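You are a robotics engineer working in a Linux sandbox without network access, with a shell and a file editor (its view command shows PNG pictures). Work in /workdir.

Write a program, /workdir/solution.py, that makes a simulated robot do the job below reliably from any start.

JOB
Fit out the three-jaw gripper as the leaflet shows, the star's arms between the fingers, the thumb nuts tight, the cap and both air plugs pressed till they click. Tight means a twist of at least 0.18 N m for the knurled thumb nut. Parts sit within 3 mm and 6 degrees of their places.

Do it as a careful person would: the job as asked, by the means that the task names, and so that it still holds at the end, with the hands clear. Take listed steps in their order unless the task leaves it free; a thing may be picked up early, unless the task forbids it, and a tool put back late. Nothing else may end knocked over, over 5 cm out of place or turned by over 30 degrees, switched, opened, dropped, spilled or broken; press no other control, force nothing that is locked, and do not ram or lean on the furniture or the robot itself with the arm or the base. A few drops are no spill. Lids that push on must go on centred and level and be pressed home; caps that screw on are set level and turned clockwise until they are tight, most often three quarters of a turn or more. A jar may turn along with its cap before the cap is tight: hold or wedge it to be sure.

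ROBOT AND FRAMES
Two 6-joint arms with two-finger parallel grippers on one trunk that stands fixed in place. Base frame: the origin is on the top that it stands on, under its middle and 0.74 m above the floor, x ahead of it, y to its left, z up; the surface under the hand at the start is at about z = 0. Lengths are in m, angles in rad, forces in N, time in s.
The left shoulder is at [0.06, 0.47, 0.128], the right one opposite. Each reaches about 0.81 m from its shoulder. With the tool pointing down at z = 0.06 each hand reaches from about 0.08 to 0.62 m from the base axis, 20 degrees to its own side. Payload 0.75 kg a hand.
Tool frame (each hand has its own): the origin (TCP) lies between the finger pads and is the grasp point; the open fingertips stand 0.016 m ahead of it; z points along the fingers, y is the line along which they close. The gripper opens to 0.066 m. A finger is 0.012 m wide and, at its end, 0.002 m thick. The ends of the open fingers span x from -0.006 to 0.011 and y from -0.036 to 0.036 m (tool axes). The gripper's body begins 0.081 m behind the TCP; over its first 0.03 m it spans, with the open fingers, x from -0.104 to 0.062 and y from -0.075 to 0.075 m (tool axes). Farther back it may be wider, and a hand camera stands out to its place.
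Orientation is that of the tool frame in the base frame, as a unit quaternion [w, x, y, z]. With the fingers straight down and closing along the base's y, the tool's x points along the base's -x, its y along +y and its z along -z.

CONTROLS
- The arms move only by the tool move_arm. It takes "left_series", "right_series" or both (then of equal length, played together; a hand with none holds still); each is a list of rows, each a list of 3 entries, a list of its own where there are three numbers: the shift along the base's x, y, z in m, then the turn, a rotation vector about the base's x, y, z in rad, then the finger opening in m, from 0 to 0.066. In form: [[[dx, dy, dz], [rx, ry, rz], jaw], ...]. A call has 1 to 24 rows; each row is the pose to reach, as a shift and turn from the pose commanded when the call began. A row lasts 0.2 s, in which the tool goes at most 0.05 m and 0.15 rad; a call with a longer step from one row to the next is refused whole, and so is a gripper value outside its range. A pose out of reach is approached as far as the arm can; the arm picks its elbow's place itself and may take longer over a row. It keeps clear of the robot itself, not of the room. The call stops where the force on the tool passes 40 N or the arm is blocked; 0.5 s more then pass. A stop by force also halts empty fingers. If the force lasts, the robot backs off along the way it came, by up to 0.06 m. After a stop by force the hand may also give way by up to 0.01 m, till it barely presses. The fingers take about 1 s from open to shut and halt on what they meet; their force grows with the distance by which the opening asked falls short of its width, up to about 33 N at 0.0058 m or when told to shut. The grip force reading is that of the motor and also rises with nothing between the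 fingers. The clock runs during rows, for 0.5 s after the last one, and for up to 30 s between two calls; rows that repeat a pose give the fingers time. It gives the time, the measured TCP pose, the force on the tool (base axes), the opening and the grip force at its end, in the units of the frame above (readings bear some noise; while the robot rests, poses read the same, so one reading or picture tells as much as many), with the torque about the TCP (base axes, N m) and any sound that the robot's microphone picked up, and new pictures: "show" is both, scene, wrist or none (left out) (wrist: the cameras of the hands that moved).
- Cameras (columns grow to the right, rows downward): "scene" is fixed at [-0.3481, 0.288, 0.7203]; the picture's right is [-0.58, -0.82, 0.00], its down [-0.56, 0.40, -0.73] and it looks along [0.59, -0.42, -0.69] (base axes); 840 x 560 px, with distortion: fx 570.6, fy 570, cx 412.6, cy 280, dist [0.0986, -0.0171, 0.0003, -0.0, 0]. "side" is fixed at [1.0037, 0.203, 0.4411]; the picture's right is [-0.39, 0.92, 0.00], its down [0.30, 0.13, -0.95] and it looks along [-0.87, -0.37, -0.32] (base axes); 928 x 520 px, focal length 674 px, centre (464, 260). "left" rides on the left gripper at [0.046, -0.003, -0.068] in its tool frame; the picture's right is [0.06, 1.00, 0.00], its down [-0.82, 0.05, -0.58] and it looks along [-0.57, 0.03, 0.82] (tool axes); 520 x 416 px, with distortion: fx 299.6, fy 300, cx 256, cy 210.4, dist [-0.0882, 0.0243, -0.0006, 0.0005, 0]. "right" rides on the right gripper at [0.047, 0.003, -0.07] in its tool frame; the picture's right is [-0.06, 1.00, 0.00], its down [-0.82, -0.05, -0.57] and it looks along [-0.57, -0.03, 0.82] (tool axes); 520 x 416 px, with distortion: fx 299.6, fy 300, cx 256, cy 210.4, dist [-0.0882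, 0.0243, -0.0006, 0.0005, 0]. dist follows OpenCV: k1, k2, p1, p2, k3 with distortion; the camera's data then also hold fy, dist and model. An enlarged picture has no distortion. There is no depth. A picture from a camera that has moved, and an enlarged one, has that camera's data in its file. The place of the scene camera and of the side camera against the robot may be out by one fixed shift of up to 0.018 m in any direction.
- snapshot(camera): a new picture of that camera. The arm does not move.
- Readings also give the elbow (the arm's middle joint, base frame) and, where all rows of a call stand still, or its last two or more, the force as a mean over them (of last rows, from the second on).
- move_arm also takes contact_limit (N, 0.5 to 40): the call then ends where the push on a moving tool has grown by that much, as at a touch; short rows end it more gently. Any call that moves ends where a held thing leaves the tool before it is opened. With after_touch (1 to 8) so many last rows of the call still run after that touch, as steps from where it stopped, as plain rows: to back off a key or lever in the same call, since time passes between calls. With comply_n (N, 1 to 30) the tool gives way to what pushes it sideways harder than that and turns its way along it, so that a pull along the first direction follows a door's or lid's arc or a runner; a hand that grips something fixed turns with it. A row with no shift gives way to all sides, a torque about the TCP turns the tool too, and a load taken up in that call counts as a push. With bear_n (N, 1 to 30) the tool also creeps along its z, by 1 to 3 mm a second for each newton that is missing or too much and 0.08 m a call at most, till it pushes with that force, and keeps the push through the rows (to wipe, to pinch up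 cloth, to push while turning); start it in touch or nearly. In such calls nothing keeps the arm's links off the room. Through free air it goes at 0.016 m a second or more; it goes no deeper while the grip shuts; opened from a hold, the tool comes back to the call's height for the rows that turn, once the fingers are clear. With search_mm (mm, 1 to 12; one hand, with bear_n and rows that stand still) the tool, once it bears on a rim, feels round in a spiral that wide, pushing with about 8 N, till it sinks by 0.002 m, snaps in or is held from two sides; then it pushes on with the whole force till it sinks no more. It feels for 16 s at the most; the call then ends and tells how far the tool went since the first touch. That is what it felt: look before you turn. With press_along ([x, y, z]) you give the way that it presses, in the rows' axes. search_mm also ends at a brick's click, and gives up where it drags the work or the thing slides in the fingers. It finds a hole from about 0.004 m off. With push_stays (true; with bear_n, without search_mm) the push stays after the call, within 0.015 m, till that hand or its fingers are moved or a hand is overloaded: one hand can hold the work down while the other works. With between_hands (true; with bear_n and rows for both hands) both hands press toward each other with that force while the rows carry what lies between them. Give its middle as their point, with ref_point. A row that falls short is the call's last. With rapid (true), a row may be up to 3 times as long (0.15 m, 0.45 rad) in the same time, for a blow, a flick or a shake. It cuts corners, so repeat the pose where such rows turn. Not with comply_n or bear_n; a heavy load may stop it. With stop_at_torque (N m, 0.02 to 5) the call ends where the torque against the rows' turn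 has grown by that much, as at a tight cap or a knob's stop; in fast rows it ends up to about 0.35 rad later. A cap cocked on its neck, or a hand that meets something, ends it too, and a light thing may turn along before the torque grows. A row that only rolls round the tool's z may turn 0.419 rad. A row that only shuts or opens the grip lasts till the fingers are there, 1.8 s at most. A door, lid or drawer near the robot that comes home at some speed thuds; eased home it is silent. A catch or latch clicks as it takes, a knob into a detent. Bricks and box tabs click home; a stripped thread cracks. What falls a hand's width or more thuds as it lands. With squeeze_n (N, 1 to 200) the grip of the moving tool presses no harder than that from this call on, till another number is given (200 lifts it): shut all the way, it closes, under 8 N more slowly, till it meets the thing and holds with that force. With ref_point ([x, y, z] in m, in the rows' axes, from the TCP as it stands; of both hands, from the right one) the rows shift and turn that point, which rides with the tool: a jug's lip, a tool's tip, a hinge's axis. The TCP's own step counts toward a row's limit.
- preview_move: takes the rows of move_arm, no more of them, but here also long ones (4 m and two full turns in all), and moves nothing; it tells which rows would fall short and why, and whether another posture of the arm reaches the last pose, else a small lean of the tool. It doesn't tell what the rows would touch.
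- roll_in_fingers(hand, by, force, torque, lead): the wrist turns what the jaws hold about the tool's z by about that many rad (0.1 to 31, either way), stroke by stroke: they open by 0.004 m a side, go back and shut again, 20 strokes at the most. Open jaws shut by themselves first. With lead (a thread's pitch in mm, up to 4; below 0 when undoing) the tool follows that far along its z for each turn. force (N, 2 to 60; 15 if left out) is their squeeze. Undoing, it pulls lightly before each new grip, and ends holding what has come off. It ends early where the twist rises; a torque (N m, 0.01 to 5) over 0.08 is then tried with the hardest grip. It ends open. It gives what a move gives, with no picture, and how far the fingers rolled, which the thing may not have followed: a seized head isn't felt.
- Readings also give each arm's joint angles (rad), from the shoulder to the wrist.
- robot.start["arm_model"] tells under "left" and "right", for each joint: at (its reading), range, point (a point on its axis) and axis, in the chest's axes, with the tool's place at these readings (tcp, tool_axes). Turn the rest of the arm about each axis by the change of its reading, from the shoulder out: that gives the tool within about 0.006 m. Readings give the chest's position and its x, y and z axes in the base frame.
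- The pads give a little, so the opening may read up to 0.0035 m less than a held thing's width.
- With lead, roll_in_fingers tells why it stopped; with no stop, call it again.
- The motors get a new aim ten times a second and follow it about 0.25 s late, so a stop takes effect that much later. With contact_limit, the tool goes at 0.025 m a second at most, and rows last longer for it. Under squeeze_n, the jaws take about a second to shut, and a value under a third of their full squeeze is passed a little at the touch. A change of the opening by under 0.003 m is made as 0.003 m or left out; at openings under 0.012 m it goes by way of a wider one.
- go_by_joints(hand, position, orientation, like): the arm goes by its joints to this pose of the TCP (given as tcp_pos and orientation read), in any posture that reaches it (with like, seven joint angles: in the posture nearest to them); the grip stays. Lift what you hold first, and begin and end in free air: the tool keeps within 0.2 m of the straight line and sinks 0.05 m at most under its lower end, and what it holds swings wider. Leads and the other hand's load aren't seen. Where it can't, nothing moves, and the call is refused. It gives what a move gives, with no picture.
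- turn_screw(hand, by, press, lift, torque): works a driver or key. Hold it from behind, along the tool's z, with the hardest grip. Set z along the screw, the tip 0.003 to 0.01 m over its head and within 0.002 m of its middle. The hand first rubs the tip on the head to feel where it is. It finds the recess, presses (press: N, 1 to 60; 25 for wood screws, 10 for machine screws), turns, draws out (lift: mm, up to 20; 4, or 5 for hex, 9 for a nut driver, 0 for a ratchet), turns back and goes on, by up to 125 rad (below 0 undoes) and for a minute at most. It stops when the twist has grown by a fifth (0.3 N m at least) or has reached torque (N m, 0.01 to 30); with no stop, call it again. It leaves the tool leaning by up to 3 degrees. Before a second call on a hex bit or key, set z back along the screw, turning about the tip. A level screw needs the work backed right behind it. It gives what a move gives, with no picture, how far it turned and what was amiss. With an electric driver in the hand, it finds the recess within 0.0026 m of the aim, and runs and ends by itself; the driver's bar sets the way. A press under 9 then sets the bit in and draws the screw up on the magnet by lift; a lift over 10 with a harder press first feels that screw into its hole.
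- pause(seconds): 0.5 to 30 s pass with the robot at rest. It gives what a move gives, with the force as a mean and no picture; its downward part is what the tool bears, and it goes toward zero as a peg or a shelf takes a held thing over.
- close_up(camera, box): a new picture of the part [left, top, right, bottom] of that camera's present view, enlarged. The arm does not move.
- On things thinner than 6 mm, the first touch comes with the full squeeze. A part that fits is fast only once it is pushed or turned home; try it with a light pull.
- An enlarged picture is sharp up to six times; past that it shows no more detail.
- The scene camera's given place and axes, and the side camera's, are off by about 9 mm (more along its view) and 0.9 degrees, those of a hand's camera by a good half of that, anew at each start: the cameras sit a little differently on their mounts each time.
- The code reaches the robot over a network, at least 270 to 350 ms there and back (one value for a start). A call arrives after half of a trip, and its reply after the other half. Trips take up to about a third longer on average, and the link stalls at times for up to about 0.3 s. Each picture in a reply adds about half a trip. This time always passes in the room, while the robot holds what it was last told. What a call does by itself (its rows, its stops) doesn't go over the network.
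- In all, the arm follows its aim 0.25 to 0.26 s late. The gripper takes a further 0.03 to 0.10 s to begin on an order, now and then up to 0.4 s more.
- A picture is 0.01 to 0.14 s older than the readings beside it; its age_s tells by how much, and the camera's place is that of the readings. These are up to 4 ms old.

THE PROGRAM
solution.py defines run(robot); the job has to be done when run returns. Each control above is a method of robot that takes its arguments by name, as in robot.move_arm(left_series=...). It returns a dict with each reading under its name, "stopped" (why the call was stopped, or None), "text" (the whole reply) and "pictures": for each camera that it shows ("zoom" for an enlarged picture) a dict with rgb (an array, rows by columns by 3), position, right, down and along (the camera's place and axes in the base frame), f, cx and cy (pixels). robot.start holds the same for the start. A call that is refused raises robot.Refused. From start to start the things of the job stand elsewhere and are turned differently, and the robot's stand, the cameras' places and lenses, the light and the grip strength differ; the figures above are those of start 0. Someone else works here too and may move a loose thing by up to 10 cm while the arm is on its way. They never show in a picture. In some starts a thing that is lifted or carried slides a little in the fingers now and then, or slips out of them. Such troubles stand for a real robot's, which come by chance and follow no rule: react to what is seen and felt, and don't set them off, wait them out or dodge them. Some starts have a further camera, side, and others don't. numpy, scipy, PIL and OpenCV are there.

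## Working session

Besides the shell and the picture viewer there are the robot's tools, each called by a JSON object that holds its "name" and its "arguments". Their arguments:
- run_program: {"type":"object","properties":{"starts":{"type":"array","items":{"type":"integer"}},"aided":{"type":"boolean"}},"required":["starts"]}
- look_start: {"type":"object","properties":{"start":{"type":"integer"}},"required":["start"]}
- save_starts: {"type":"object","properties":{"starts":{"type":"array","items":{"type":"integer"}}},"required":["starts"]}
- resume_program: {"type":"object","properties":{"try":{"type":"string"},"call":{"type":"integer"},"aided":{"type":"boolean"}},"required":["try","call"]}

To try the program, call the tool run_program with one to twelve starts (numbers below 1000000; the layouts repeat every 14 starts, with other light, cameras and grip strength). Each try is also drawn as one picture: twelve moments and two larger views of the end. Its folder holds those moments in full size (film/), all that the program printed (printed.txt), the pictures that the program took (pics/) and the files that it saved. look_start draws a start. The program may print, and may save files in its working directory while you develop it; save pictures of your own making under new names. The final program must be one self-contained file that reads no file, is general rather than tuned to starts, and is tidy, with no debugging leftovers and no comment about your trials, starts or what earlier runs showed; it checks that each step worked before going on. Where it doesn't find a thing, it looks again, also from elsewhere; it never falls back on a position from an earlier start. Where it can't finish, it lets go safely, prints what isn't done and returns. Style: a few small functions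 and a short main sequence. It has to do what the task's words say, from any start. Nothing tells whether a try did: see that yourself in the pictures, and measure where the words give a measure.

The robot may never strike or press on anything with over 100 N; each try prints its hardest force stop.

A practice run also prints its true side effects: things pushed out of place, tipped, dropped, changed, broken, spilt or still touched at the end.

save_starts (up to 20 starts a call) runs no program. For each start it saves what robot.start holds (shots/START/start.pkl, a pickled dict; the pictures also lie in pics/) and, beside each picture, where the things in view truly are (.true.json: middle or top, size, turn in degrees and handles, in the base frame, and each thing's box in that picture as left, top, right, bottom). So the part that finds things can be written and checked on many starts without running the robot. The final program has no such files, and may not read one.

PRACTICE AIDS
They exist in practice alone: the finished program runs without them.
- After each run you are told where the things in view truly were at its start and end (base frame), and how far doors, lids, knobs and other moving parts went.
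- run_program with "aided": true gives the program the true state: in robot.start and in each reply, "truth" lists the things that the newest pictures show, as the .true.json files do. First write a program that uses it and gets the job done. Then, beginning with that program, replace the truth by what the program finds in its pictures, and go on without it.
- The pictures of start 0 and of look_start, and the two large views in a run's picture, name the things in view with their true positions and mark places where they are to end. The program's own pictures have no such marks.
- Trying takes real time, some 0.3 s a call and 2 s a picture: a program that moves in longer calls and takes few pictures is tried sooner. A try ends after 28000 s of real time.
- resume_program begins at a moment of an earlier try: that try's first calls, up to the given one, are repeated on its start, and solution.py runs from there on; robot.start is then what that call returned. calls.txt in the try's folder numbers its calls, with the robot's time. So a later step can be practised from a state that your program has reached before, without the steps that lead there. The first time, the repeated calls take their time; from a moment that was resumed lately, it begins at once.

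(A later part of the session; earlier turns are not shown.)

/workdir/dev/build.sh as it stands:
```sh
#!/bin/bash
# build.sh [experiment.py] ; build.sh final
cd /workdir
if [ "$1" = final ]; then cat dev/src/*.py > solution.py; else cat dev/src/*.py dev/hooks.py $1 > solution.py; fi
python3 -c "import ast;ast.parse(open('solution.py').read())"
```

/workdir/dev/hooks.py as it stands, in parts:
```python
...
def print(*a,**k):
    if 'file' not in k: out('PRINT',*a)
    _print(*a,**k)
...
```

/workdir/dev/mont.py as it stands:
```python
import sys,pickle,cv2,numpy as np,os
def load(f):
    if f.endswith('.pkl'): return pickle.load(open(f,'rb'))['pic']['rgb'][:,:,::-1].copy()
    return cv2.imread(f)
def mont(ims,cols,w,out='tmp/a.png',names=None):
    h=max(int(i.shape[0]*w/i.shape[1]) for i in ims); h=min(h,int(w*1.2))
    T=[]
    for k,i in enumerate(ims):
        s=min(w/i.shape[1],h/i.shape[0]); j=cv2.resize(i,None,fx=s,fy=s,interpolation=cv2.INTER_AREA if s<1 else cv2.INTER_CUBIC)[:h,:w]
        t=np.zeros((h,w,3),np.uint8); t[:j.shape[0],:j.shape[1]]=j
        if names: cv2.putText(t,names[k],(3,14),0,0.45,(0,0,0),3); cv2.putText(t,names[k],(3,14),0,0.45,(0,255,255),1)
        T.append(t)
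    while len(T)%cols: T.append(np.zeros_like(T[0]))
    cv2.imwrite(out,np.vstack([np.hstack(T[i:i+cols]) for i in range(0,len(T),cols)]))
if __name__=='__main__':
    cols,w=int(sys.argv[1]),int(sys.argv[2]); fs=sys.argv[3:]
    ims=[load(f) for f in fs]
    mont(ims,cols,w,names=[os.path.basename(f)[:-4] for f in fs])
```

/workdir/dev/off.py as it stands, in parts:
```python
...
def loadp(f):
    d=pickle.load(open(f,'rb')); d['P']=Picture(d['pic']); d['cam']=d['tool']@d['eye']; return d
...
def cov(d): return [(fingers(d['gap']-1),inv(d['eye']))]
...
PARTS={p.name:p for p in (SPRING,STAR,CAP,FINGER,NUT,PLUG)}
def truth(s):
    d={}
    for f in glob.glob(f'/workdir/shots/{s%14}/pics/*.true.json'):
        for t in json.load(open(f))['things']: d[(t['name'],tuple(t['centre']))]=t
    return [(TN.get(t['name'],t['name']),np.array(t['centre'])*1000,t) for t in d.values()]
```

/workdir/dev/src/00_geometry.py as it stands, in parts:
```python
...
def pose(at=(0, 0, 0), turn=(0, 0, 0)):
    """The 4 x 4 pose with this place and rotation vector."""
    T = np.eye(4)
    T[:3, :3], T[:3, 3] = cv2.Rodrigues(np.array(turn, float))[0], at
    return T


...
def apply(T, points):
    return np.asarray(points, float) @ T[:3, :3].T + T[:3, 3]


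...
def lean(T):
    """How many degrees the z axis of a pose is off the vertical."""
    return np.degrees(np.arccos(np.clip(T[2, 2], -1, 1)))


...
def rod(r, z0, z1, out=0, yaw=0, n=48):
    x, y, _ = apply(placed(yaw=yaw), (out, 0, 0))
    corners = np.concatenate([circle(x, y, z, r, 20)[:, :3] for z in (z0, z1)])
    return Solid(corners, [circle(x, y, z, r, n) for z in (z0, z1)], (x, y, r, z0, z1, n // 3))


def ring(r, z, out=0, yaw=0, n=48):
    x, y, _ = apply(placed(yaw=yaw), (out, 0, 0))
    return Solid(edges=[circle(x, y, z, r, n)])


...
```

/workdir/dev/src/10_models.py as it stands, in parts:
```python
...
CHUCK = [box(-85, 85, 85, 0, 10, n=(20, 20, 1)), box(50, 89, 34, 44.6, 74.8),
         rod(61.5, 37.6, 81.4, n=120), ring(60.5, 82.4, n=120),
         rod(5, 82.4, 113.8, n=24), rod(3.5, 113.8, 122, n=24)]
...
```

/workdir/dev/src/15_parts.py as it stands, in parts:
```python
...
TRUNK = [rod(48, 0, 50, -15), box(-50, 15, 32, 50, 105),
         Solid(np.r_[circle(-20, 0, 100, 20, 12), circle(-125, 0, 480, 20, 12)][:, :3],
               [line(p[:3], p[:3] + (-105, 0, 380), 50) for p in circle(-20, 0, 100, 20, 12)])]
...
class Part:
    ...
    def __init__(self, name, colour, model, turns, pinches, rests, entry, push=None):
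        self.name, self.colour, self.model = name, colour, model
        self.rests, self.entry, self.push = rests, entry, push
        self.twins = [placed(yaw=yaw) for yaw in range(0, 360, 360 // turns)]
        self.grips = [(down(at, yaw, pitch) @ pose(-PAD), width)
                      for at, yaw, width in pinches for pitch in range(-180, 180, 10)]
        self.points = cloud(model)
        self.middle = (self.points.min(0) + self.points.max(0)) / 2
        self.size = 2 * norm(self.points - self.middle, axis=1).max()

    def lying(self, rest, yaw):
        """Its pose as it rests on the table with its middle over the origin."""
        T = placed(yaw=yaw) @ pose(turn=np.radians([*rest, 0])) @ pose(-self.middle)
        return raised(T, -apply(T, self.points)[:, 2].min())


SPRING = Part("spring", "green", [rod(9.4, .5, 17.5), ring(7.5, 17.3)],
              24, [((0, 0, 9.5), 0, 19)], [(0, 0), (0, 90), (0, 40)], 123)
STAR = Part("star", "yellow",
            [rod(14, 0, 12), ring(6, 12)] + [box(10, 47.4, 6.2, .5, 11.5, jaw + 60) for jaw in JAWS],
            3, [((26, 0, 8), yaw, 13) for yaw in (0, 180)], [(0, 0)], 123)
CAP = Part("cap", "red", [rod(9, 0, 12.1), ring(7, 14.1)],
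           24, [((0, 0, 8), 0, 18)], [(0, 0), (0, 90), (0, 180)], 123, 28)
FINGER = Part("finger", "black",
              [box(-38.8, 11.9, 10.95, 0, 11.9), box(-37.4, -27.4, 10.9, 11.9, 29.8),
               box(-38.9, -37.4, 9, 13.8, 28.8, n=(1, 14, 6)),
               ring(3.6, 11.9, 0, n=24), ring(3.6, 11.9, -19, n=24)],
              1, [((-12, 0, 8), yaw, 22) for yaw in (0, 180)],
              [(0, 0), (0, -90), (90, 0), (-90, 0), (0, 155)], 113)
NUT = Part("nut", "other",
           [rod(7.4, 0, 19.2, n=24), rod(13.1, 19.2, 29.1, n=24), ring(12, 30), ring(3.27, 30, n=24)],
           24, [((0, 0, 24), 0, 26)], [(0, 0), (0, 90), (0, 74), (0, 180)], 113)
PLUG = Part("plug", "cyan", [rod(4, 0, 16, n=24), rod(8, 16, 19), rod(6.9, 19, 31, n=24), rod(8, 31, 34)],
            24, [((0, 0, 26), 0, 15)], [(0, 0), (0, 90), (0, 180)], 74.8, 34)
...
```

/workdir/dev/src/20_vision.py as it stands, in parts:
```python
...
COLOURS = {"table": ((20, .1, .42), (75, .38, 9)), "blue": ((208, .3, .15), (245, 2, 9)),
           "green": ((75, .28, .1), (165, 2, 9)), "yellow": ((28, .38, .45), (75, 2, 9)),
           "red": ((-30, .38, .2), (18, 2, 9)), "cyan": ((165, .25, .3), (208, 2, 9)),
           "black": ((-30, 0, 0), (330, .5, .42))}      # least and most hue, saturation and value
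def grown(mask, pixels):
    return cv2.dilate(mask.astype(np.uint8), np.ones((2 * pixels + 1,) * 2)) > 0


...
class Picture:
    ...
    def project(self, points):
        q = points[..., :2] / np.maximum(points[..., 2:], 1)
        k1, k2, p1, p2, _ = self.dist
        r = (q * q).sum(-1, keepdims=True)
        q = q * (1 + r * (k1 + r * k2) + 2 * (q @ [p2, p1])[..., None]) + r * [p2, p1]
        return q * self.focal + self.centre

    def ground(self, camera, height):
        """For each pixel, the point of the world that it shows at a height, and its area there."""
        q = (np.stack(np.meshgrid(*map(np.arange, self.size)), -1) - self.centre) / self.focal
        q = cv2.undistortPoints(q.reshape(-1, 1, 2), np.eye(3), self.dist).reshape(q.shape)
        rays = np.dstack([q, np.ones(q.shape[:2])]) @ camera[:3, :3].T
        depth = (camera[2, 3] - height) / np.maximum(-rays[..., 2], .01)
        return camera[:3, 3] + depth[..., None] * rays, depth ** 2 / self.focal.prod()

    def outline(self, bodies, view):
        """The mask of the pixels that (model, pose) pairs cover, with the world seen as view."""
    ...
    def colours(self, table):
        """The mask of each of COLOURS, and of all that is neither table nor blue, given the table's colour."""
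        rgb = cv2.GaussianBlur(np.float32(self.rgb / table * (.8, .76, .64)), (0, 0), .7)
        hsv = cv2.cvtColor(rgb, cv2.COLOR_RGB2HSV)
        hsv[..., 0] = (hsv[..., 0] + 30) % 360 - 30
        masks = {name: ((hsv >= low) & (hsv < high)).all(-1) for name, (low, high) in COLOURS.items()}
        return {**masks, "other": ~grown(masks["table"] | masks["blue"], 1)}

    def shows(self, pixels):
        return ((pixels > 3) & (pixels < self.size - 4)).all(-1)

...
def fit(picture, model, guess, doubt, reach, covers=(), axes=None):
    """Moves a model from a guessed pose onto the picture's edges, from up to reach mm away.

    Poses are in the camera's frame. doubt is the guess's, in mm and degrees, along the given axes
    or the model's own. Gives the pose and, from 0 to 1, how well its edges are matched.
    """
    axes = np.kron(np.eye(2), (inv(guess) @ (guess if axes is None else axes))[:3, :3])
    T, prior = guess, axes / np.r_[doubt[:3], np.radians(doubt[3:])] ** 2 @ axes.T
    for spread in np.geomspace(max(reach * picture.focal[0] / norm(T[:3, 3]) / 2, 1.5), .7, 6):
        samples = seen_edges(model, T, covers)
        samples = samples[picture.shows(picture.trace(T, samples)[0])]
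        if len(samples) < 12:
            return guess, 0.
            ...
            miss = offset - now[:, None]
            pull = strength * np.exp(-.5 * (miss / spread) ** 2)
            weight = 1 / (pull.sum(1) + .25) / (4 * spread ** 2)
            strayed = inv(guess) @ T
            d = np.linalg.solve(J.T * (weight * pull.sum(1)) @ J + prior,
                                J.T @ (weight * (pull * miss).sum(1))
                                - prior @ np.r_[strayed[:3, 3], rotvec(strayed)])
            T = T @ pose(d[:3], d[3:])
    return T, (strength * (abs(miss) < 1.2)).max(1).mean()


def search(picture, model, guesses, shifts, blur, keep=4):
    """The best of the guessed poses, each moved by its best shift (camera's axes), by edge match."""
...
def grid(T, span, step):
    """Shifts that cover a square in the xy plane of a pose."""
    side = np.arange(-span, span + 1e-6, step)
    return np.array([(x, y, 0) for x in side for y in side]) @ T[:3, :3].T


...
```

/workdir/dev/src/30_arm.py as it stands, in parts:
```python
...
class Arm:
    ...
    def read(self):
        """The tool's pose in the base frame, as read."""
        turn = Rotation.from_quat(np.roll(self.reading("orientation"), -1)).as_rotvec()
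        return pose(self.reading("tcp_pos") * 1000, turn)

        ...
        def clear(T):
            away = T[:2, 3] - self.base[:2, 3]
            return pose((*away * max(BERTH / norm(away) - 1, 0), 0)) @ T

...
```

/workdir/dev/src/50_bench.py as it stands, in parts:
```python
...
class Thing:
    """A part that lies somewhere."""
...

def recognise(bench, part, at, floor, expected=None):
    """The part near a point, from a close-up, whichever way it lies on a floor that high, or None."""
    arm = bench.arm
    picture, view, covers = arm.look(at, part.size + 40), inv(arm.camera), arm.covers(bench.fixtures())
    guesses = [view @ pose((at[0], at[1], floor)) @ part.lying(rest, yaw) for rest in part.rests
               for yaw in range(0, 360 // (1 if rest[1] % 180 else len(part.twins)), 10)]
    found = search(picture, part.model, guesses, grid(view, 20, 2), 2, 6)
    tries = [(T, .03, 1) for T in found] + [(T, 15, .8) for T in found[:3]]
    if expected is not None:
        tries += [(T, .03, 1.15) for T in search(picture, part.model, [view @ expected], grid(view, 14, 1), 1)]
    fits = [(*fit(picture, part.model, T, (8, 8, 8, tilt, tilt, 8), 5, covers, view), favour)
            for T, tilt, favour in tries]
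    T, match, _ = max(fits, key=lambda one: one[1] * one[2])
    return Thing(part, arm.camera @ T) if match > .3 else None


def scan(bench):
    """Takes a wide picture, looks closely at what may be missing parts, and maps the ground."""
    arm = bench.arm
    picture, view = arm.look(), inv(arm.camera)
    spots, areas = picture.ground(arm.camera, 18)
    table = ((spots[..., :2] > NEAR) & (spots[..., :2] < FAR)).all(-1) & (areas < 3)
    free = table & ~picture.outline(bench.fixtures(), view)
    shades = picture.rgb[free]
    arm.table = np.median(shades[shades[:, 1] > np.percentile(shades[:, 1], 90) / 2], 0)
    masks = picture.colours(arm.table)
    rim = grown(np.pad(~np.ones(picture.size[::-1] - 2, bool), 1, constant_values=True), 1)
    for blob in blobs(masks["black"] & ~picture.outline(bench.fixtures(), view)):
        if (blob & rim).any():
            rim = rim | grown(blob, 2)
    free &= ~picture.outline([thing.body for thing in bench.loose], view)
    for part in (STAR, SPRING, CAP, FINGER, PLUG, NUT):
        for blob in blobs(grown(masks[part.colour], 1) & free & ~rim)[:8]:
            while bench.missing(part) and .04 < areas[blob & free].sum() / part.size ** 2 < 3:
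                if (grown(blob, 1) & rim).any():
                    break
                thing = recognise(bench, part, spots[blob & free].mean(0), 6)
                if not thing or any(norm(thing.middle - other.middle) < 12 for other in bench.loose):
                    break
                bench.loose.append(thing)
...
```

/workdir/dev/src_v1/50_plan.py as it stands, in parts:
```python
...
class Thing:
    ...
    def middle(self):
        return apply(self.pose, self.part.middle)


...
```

View /workdir/tmp/a.png

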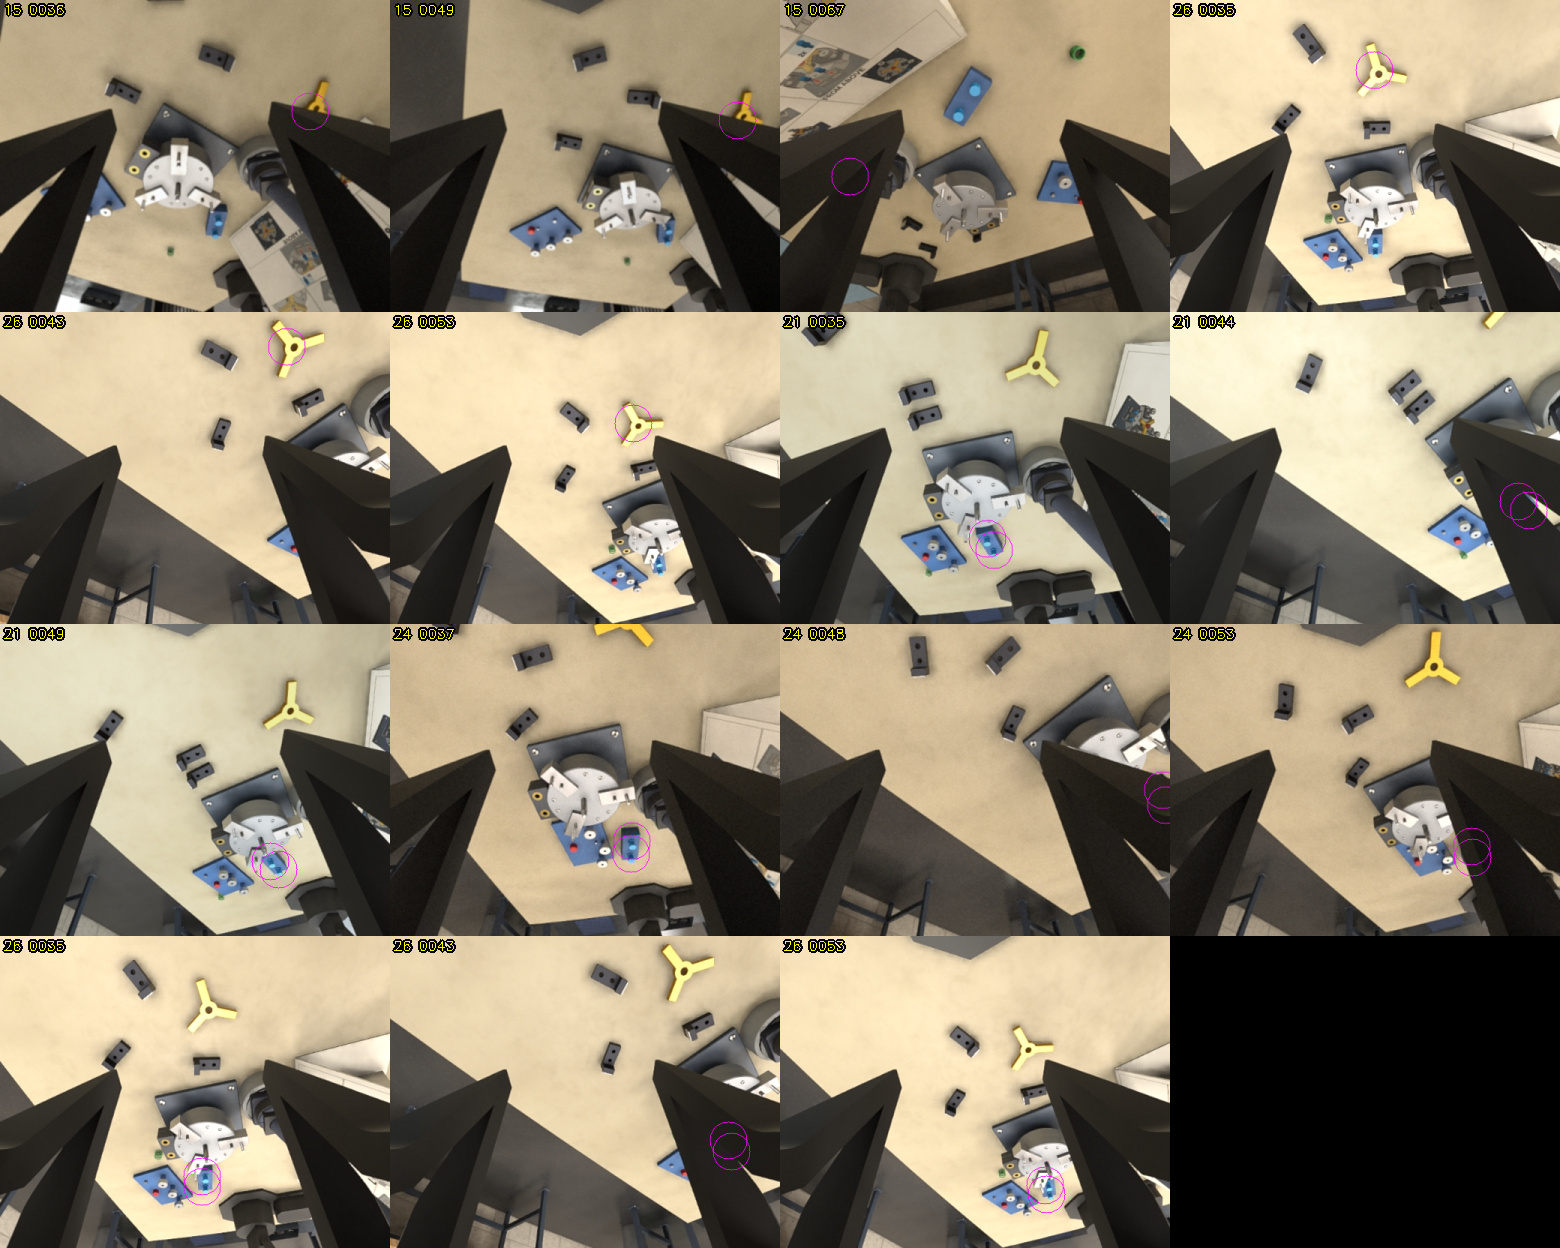

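```bash
cd /workdir && cat > dev/t22.py <<'EOF'
from off import *
# colour stats of true parts in wide pictures
st={}
for run in sorted(glob.glob('runs/014_start*')):
    s=int(run.split('start')[1]); ck=pickle.load(open(run+'/ck_0.pkl','rb')); tr=truth(s)
    L=[(n,T) for n,T in ck['loose'] if min(norm(apply(ck['base'],p)[:2]-apply(T,PARTS[n].middle)[:2]) for nm,p,_ in tr if nm==n)<30]
    fs=sorted(glob.glob(run+'/p0*.pkl')); D=[pickle.load(open(f,'rb')) for f in fs]
    for k,d in enumerate(D):
        if d['bench'] is None or 'dist' not in d['pic']: continue
        tab=next((e['table'] for e in D[k+1:k+2] if e['table'] is not None and e['side']==d['side']),d['table'])
        if tab is None: continue
        d=loadp(fs[k]); P=d['P']; view=inv(d['cam'])
        rgb = cv2.GaussianBlur(np.float32(P.rgb / tab * (.8, .76, .64)), (0, 0), .7); hsv = cv2.cvtColor(rgb, cv2.COLOR_RGB2HSV)
        sp,ar=P.ground(d['cam'],18)
        for n,p,_ in tr:
            if n not in('plug','star'): continue
            w=apply(ck['base'],p); u=P.project(apply(view,w+(0,0,15*(n=='plug'))))
            if not P.shows(u) or norm(apply(view,w))>420: continue
            x,y=u.astype(int); r=14 if n=='plug' else 35; win=hsv[max(y-r,0):y+r,max(x-r,0):x+r].reshape(-1,3)
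            if n=='plug': sel=win[(win[:,0]>150)&(win[:,0]<260)]; sel=sel[np.argsort(-sel[:,2])[:40]]
            else: sel=win[(win[:,2]>.7)]; sel=sel[np.argsort(-sel[:,1]*sel[:,2])[:400]]
            if len(sel)>30: st.setdefault((n,s,d['side'][0]),np.median(sel,0))
for k,v in sorted(st.items()): print(k,v,end='; ')
EOF
python3 dev/t22.py; grep -E "RECOG plug" runs/014_start2[146]/out.txt | cut -c1-170
```

```text
('plug', 14, 'l') [201.9    0.5    0.99]; ('plug', 15, 'l') [203.97   0.63   1.04]; ('plug', 17, 'l') [198.11   0.51   1.01]; ('plug', 18, 'l') [191.8    0.47   0.84]; ('plug', 20, 'l') [194.44   0.46   0.93]; ('plug', 21, 'l') [188.75   0.36   0.85]; ('plug', 22, 'l') [202.51   0.62   0.98]; ('plug', 23, 'l') [203.09   0.67   0.91]; ('plug', 24, 'l') [202.05   0.64   0.95]; ('plug', 25, 'l') [199.45   0.65   0.89]; ('plug', 26, 'l') [194.57   0.48   0.96]; ('plug', 27, 'l') [198.08   0.61   0.87]; ('star', 17, 'r') [46.1   0.75  0.96]; ('star', 18, 'r') [55.16  0.33  0.87]; ('star', 20, 'r') [57.65  0.57  0.97]; ('star', 21, 'r') [55.11  0.46  0.85]; ('star', 22, 'r') [56.25  0.5   0.91]; ('star', 23, 'r') [61.95  0.45  1.  ]; ('star', 24, 'r') [51.43  0.67  1.  ]; ('star', 25, 'r') [56.25  0.52  0.93]; ('star', 26, 'r') [66.46  0.32  0.86]; ('star', 27, 'r') [55.29  0.38  0.89]; runs/014_start21/out.txt:57 RECOG plug [ 10. 183.  18.] [  8.8 167.9   8.5] lean 0 yaw 10 [0.58, 0.59, 0.51, 0.51, 0.38, 0.38, 0.59, 0.59, 0.51] 
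runs/014_start24/out.txt:73 RECOG plug [-77. 186.  18.] [-67.9 194.7   8.2] lean 0 yaw 10 [0.64, 0.64, 0.53, 0.53, 0.22, 0.21, 0.57, 0.57, 0.54] 
runs/014_start26/out.txt:69 RECOG plug [ 45. 226.  18.] [ 41.1 227.3  10. ] lean 0 yaw 10 [0.65, 0.66, 0.55, 0.54, 0.06, 0.17, 0.66, 0.67, 0.54] 
```

```bash
cd /workdir && cat > dev/t23.py <<'EOF'
from off import *
ims=[];names=[]
for s in (21,24,26):
    run=f'runs/014_start{s}'; ck=pickle.load(open(run+'/ck_0.pkl','rb'))
    pts=np.array([apply(ck['base'],p) for n,p,_ in truth(s) if n=='plug'])
    fs=sorted(glob.glob(run+'/p0*.pkl')); D=[pickle.load(open(f,'rb')) for f in fs]
    for k,d in enumerate(D):
        if d['bench'] is None or 'dist' not in d['pic'] or d['side']!='left': continue
        tab=next((e['table'] for e in D[k+1:k+2] if e['table'] is not None and e['side']==d['side']),d['table'])
        d=loadp(fs[k]); P=d['P']; m=P.colours(tab)
        u=P.project(apply(inv(d['cam']),pts.mean(0))).astype(int); u=np.clip(u,60,P.size-60)
        im=P.rgb[:,:,::-1].copy(); im2=im.copy(); im2[m['cyan']]=(255,0,255)
        c=lambda i:i[u[1]-60:u[1]+60,u[0]-60:u[0]+60]
        ims.append(np.hstack([c(im),c(im2)])); names.append(f'{s} {fs[k][-8:-4]}')
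mont(ims,4,390,names=names)
EOF
python3 dev/t23.py
```

```text
(no output)
```

View /workdir/tmp/a.png

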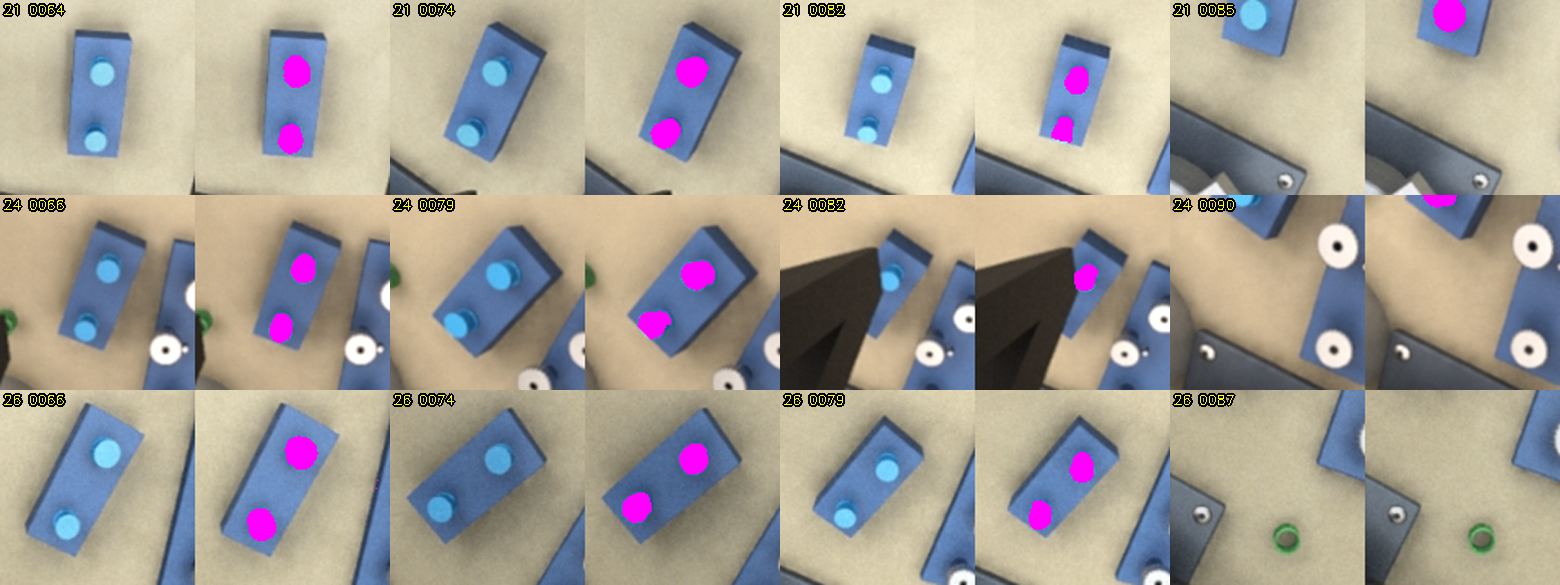

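```bash
cd /workdir && python3 - <<'EOF'
import re
def sub(f,a,b):
    s=open(f).read(); assert a in s,(f,a); open(f,'w').write(s.replace(a,b))
sub('dev/src/20_vision.py','"yellow": ((28, .38, .45), (75, 2, 9))','"yellow": ((35, .29, .68), (80, 2, 9))')
sub('dev/src/20_vision.py','''    return T, (strength * (abs(miss) < 1.2)).max(1).mean()
''','''    matched = (strength * (abs(miss) < 1.2)).max(1)
    return T, np.linalg.eigvals(inv(normal.T @ normal + np.eye(2)) @ (normal.T * matched) @ normal).real.min()
''')
sub('dev/src/20_vision.py','''Gives the pose and, from 0 to 1, how well its edges are matched.''','''Gives the pose and, from 0 to 1, how well its edges are matched in the
    direction where that is worst.''')
sub('dev/src/15_parts.py','self.middle = (self.points.min(0) + self.points.max(0)) / 2','self.middle = self.points.mean(0)')
sub('dev/src/15_parts.py','[rod(9, 0, 12.1), ring(7, 14.1)]','[rod(9, 0, 12.1), ring(7, 14.1), ring(3.8, 0, n=24)]')
s=open('dev/src/50_bench.py').read()
a=s.index('def recognise'); b=s.index('def scan')
s=s[:a]+'''def stands_out(picture, table, part, T):
    """From 0 to 1, how much more of a part's colour lies within its outline than round it."""
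    colour, body = picture.colours(table)[part.colour], picture.outline([(part.model, T)], np.eye(4))
    border = grown(body, int(4 * picture.focal[0] / norm(T[:3, 3]))) & ~body
    return (colour & body).sum() / (body.sum() + 1) - (colour & border).sum() / (border.sum() + 1)


def recognise(bench, part, at, floor, expected=None):
    """The part near a point, from a close-up, whichever way it lies on a floor that high, or None."""
    arm = bench.arm
    picture, view, covers = arm.look(at, part.size + 40), inv(arm.camera), arm.covers(bench.fixtures())
    tries = []
    for rests, favour in ((part.rests[:1], 1.1), (part.rests[1:], .9)):
        guesses = [view @ pose((at[0], at[1], floor)) @ part.lying(rest, yaw) for rest in rests
                   for yaw in range(0, 360 // (1 if rest[1] % 180 else len(part.twins)), 10)]
        found = search(picture, part.model, guesses, grid(view, 24, 2), 2, 3) if rests else []
        tries += [(T, .03, favour) for T in found] + [(T, 15, .75) for T in found[:2]]
    if expected is not None:
        tries += [(T, .03, 1.15) for T in search(picture, part.model, [view @ expected], grid(view, 14, 1), 1)]
    fits = [(*fit(picture, part.model, T, (8, 8, 8, tilt, tilt, 8), 5, covers, view), favour)
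            for T, tilt, favour in tries]
    T, match, _ = max(fits, key=lambda one: one[1] * one[2])
    plain = match > .28 and match * stands_out(picture, arm.table, part, T) > .17
    return Thing(part, arm.camera @ T) if plain else None


'''+s[b:]
s=s.replace('(STAR, SPRING, CAP, FINGER, PLUG, NUT)','(STAR, SPRING, CAP, PLUG, FINGER, NUT)')
open('dev/src/50_bench.py','w').write(s)
EOF
cat > dev/t24.py <<'EOF'
from off import *
import multiprocessing as mp
class FA:
    def __init__(s,d): s.d=d; s.camera=d['cam']; s.table=d['table']
    def look(s,*a): return s.d['P']
    def covers(s,others=()): return cov(s.d)+[(m,inv(s.camera)@T) for m,T in others]
class FB:
    def __init__(s,d): s.arm=FA(d); s.base=d['bench']['base']
    def fixtures(s): return [(CHUCK,np.eye(4)),(TRUNK,s.base)]
M=[];f0=fit;s0=stands_out
import off
def f1(*a,**k):
    r=f0(*a,**k); M.append(r[1]); return r
def s1(*a):
    r=s0(*a); M.append(-10+r); return r
off.fit=f1; off.stands_out=s1
def one(r):
    run,n,name,at,dist,m=r; M.clear()
    d=loadp(f'{run}/p{n:04d}.pkl'); t0=time.process_time(); t=recognise(FB(d),PARTS[name],at,6)
    s=int(run.split('start')[1])
    if t: dist=min(norm(apply(d['base'],p)[:2]-t.middle[:2]) for nm,p,_ in truth(s) if nm==name)
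    return run[9:],n,name,round(dist),t and t.pose,max(M),min(M)+10,time.process_time()-t0
rows=[r for r in pickle.load(open('tmp/rows14.pkl','rb')) if r[5]>.42 or r[4]<35]
with mp.Pool(2) as p: R=p.map(one,rows)
pickle.dump(R,open('tmp/R24.pkl','wb'))
print(len(R),np.mean([r[7] for r in R]))
for r in R:
    if r[4] is not None and (r[3]>25 or lean(r[4])>3): print('ODD',r[:4],round(lean(r[4])),np.array(r[5:7]))
    if r[4] is None and r[3]<30: print('MISS',r[:4],np.array(r[5:7]))
for name in PARTS:
    A=np.array([(r[5],r[6],r[5]*r[6],r[4][2,3]) for r in R if r[2]==name and r[4] is not None and r[3]<=25]); print(name,len(A),A.min(0),np.median(A,0))
print(np.sort([r[5]*r[6] for r in R if r[4] is None and r[6]<1.01])[-10:])
EOF
OMP_NUM_THREADS=1 OPENBLAS_NUM_THREADS=1 python3 dev/t24.py
```

```text
269 1.2218996829368036
MISS ('start14', 37, 'star', 10) [0.7  0.16]
ODD ('start18', 61, 'spring', 18) 40 [0.42 0.75]
ODD ('start20', 37, 'spring', 10) 40 [0.62 0.55]
ODD ('start21', 65, 'spring', 8) 40 [0.55 0.7 ]
spring 13 [ 0.42  0.45  0.22 -1.06] [0.64 0.72 0.42 0.61]
star 11 [ 0.62  0.57  0.39 -7.23] [ 0.68  0.63  0.42 -5.12]
cap 17 [0.65 0.76 0.54 6.85] [0.77 0.79 0.59 9.53]
finger 36 [ 0.6   0.62  0.4  -4.22] [ 0.75  0.82  0.59 -1.46]
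nut 42 [ 0.6   0.45  0.3  10.22] [ 0.69  0.68  0.45 14.92]
plug 21 [0.55 0.66 0.36 7.72] [0.61 0.81 0.48 9.33]
[0.04 0.04 0.05 0.07 0.1  0.11 0.11 0.13 0.16 0.16]
```

```bash
cd /workdir && cat > dev/t25.py <<'EOF'
from off import *
import off
R=pickle.load(open('tmp/rows14.pkl','rb'))
for run,n,name,at,dist,m in R:
    if name!='star': continue
    d=loadp(f'{run}/p{n:04d}.pkl'); P=d['P']; T=max([(m,T) for k,nm,g,T,m in fits(run) if k==n],key=lambda x:x[0])[1]
    rgb = cv2.GaussianBlur(np.float32(P.rgb / d['table'] * (.8, .76, .64)), (0, 0), .7); hsv = cv2.cvtColor(rgb, cv2.COLOR_RGB2HSV)
    body=P.outline([(STAR.model,T)],np.eye(4)); ringm=grown(body,15)&~body; body=~grown(~body,6)
    o=[]
    for y in (((35,.29,.68),(80,2,9)),((25,.29,.6),(80,2,9)),((25,.27,.7),(80,2,9))):
        COLOURS['yellow']=y; o.append((stands_out(P,d['table'],STAR,T),P.colours(d['table'])['yellow'][~grown(body,20)].mean()))
    print(run[9:],np.median(hsv[body],0),np.percentile(hsv[ringm],90,axis=0),np.ravel(o))
EOF
python3 dev/t25.py
```

```text
start14 [44.43  0.77  0.65] [45.96  0.23  0.6 ] [0.16 0.   0.56 0.   0.12 0.  ]
start17 [45.24  0.76  0.9 ] [45.14  0.23  0.59] [0.62 0.   0.64 0.   0.62 0.  ]
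start18 [44.51  0.49  0.56] [55.94  0.49  0.89] [0.2  0.   0.21 0.   0.2  0.  ]
start18 [51.67  0.58  0.82] [44.75  0.23  0.61] [0.57 0.   0.59 0.   0.56 0.  ]
start20 [46.3   0.74  0.9 ] [46.67  0.22  0.56] [0.61 0.   0.63 0.   0.61 0.  ]
start21 [49.32  0.63  0.95] [43.18  0.24  0.7 ] [0.66 0.   0.69 0.   0.66 0.  ]
start22 [48.19  0.67  0.87] [45.03  0.25  0.6 ] [0.71 0.   0.74 0.   0.71 0.  ]
start23 [55.27  0.58  0.97] [46.63  0.22  0.64] [0.65 0.   0.68 0.   0.65 0.  ]
start24 [45.64  0.76  0.93] [46.81  0.24  0.59] [0.66 0.   0.68 0.   0.65 0.  ]
start25 [50.32  0.63  0.9 ] [44.53  0.23  0.61] [0.61 0.   0.63 0.   0.61 0.  ]
start26 [43.01  0.29  0.51] [55.6   0.6   0.88] [-0.01  0.01 -0.    0.01 -0.01  0.01]
start27 [51.13  0.61  0.87] [45.94  0.2   0.59] [0.65 0.   0.67 0.   0.65 0.  ]
```

```bash
cd /workdir && sed -i 's/"yellow": ((35, .29, .68)/"yellow": ((25, .29, .5)/' dev/src/20_vision.py && dev/build.sh
```

```text
(no output)
```

{"name": "run_program", "arguments": {"starts": [33,34,40,32]}}

```text
start 33: the program ran to its end; ended at 1209 s after 495 calls; force stops 0; side effects: none; picture: runs/015_start33/film.png
truly, at the start (base frame, m): green spring middle [0.016, 0.219, 0.009], turned 91.0 degrees; pusher star middle [0.1, -0.196, 0.006], turned 135.0 degrees; gripper finger middle [0.208, -0.084, 0.015], turned 159.0 degrees; gripper finger middle [0.288, -0.175, 0.015], turned 152.0 degrees; gripper finger middle [0.257, -0.293, 0.015], turned -74.0 degrees; red cap middle [0.353, 0.181, 0.019], turned -147.0 degrees; knurled thumb nut middle [0.335, 0.104, 0.027], turned -147.0 degrees; knurled thumb nut middle [0.306, 0.15, 0.027], turned -147.0 degrees; knurled thumb nut middle [0.276, 0.196, 0.027], turned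 -147.0 degrees; blue air plug middle [0.132, 0.28, 0.027], turned 145.0 degrees; blue air plug middle [0.161, 0.32, 0.027], turned 145.0 degrees; parts board middle [0.329, 0.165, 0.01], turned 123.0 degrees; plug holder middle [0.146, 0.3, 0.013], turned 55.0 degrees
truly, at the end (base frame, m): green spring middle [0.185, 0.042, 0.092], turned 103.0 degrees; pusher star middle [0.1, -0.196, 0.006], turned 135.0 degrees; gripper finger middle [0.208, -0.084, 0.015], turned 159.0 degrees; gripper finger middle [0.288, -0.175, 0.015], turned 152.0 degrees; gripper finger middle [0.257, -0.293, 0.015], turned -74.0 degrees; red cap middle [0.353, 0.181, 0.019], turned -147.0 degrees; knurled thumb nut middle [0.335, 0.104, 0.027], turned -147.0 degrees; knurled thumb nut middle [0.306, 0.15, 0.027], turned -147.0 degrees; knurled thumb nut middle [0.276, 0.196, 0.027], turned -147.0 degrees; blue air plug middle [0.132, 0.28, 0.027], turned 145.0 degrees; blue air plug middle [0.161, 0.32, 0.027], turned 145.0 degrees; plug holder middle [0.146, 0.3, 0.013], turned 55.0 degrees; parts board middle [0.329, 0.165, 0.01], turned 123.0 degrees
Trying again: the spring does not sit well.
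Trying again: no spring was found.
Trying again: no spring was found.
Trying again: no spring was found.
Trying again: no spring was found.
Trying again: no spring was found.
Trying again: no spring was found.
Trying again: no spring was found.
Trying again: no spring was found.
Trying again: no spring was found.
Stopped: the spring could not be fitted. Not done: spring, star, cap, finger, finger, finger, nut, nut, nut, plug, plug

start 34: the program ran to its end; ended at 382 s after 207 calls; force stops 0; side effects: none; picture: runs/015_start34/film.png
truly, at the start (base frame, m): green spring middle [0.054, 0.13, 0.009], turned 72.0 degrees; pusher star middle [-0.001, -0.152, 0.006], turned 92.0 degrees; gripper finger middle [0.206, -0.155, 0.015], turned -179.0 degrees; gripper finger middle [0.237, -0.209, 0.015], turned -162.0 degrees; gripper finger middle [0.22, -0.312, 0.015], turned 162.0 degrees; red cap middle [0.325, 0.132, 0.019], turned -156.0 degrees; knurled thumb nut middle [0.287, 0.034, 0.027], turned -47.0 degrees; knurled thumb nut middle [0.274, 0.109, 0.027], turned -156.0 degrees; knurled thumb nut middle [0.251, 0.159, 0.027], turned -156.0 degrees; blue air plug middle [0.144, 0.238, 0.027], turned 173.0 degrees; blue air plug middle [0.151, 0.288, 0.027], turned 173.0 degrees; parts board middle [0.299, 0.121, 0.01], turned 114.0 degrees; plug holder middle [0.147, 0.263, 0.013], turned 83.0 degrees
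truly, at the end (base frame, m): green spring middle [0.136, -0.009, 0.092], turned 76.0 degrees; pusher star middle [-0.001, -0.152, 0.006], turned 92.0 degrees; gripper finger middle [0.206, -0.155, 0.015], turned -179.0 degrees; gripper finger middle [0.237, -0.209, 0.015], turned -162.0 degrees; gripper finger middle [0.22, -0.312, 0.015], turned 162.0 degrees; red cap middle [0.325, 0.132, 0.019], turned -156.0 degrees; knurled thumb nut middle [0.287, 0.034, 0.027], turned -47.0 degrees; knurled thumb nut middle [0.274, 0.109, 0.027], turned -156.0 degrees; knurled thumb nut middle [0.251, 0.159, 0.027], turned -156.0 degrees; blue air plug middle [0.144, 0.238, 0.027], turned 173.0 degrees; blue air plug middle [0.151, 0.288, 0.027], turned 173.0 degrees; plug holder middle [0.147, 0.263, 0.013], turned 83.0 degrees; parts board middle [0.299, 0.121, 0.01], turned 114.0 degrees
Trying again: the spring is no longer there.
Trying again: no hand can take the star.
Trying again: no hand can take the star.
Trying again: no hand can take the star.
Trying again: no hand can take the star.
Stopped: the left arm cannot reach [ -1.   9. 377.]. Not done: star, cap, finger, finger, finger, nut, nut, nut, plug, plug

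start 40: the program ran to its end; ended at 1277 s after 521 calls; force stops 0; side effects: none; picture: runs/015_start40/film.png
truly, at the start (base frame, m): green spring middle [0.268, 0.126, 0.009], turned 30.0 degrees; pusher star middle [0.078, -0.2, 0.006], turned 5.0 degrees; gripper finger middle [0.254, -0.153, 0.015], turned -150.0 degrees; gripper finger middle [0.1, -0.094, 0.015], turned 167.0 degrees; gripper finger middle [0.171, -0.261, 0.015], turned -68.0 degrees; red cap middle [0.326, 0.275, 0.019], turned -169.0 degrees; knurled thumb nut middle [0.281, 0.21, 0.027], turned -169.0 degrees; knurled thumb nut middle [0.271, 0.264, 0.027], turned -169.0 degrees; knurled thumb nut middle [0.27, 0.329, 0.027], turned -5.0 degrees; blue air plug middle [0.167, 0.218, 0.027], turned 169.0 degrees; blue air plug middle [0.177, 0.267, 0.027], turned 169.0 degrees; parts board middle [0.298, 0.269, 0.01], turned 101.0 degrees; plug holder middle [0.172, 0.242, 0.013], turned 79.0 degrees
truly, at the end (base frame, m): green spring middle [0.135, 0.042, 0.092], turned 78.0 degrees; pusher star middle [0.078, -0.2, 0.006], turned 5.0 degrees; gripper finger middle [0.254, -0.153, 0.015], turned -150.0 degrees; gripper finger middle [0.1, -0.094, 0.015], turned 167.0 degrees; gripper finger middle [0.171, -0.261, 0.015], turned -68.0 degrees; red cap middle [0.326, 0.275, 0.019], turned -169.0 degrees; knurled thumb nut middle [0.281, 0.21, 0.027], turned -169.0 degrees; knurled thumb nut middle [0.271, 0.264, 0.027], turned -169.0 degrees; knurled thumb nut middle [0.27, 0.329, 0.027], turned -5.0 degrees; blue air plug middle [0.167, 0.218, 0.027], turned 169.0 degrees; blue air plug middle [0.177, 0.267, 0.027], turned 169.0 degrees; parts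 board middle [0.298, 0.269, 0.01], turned 101.0 degrees; plug holder middle [0.172, 0.242, 0.013], turned 79.0 degrees
Trying again: the spring does not sit well.
Trying again: no spring was found.
Trying again: no spring was found.
Trying again: no spring was found.
Trying again: no spring was found.
Trying again: no spring was found.
Trying again: no spring was found.
Trying again: no spring was found.
Trying again: no spring was found.
Trying again: no spring was found.
Stopped: the spring could not be fitted. Not done: spring, star, cap, finger, finger, finger, nut, nut, nut, plug, plug

start 32: the program ran to its end; ended at 370 s after 186 calls; force stops 0; side effects: none; picture: runs/015_start32/film.png
truly, at the start (base frame, m): green spring middle [0.327, 0.326, 0.013], turned -147.0 degrees; pusher star middle [0.101, -0.13, 0.006], turned 66.0 degrees; gripper finger middle [0.278, -0.057, 0.015], turned -160.0 degrees; gripper finger middle [0.221, -0.121, 0.015], turned 54.0 degrees; gripper finger middle [0.273, -0.265, 0.015], turned -169.0 degrees; red cap middle [0.306, 0.23, 0.019], turned -170.0 degrees; knurled thumb nut middle [0.261, 0.166, 0.027], turned -170.0 degrees; knurled thumb nut middle [0.251, 0.22, 0.027], turned -170.0 degrees; knurled thumb nut middle [0.242, 0.275, 0.027], turned -170.0 degrees; blue air plug middle [0.018, 0.261, 0.027], turned 166.0 degrees; blue air plug middle [0.03, 0.309, 0.027], turned 166.0 degrees; parts board middle [0.279, 0.225, 0.01], turned 100.0 degrees; plug holder middle [0.024, 0.285, 0.013], turned 76.0 degrees
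truly, at the end (base frame, m): green spring middle [0.134, 0.041, 0.092], turned 59.0 degrees; pusher star middle [0.101, -0.13, 0.006], turned 66.0 degrees; gripper finger middle [0.278, -0.057, 0.015], turned -160.0 degrees; gripper finger middle [0.221, -0.121, 0.015], turned 54.0 degrees; gripper finger middle [0.273, -0.265, 0.015], turned -169.0 degrees; red cap middle [0.306, 0.23, 0.019], turned -170.0 degrees; knurled thumb nut middle [0.261, 0.166, 0.027], turned -170.0 degrees; knurled thumb nut middle [0.251, 0.22, 0.027], turned -170.0 degrees; knurled thumb nut middle [0.242, 0.275, 0.027], turned -170.0 degrees; blue air plug middle [0.018, 0.261, 0.027], turned 166.0 degrees; blue air plug middle [0.03, 0.309, 0.027], turned 166.0 degrees; parts board middle [0.279, 0.225, 0.01], turned 100.0 degrees; plug holder middle [0.024, 0.285, 0.013], turned 76.0 degrees
Trying again: no hand can take the star.
Trying again: no hand can take the star.
Trying again: no hand can take the star.
Trying again: no hand can take the star.
Trying again: no hand can take the star.
Trying again: no hand can take the star.
Trying again: no hand can take the star.
Trying again: no hand can take the star.
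Trying again: no hand can take the star.
Trying again: no hand can take the star.
Stopped: the star could not be fitted. Not done: star, cap, finger, finger, finger, nut, nut, nut, plug, plug
```

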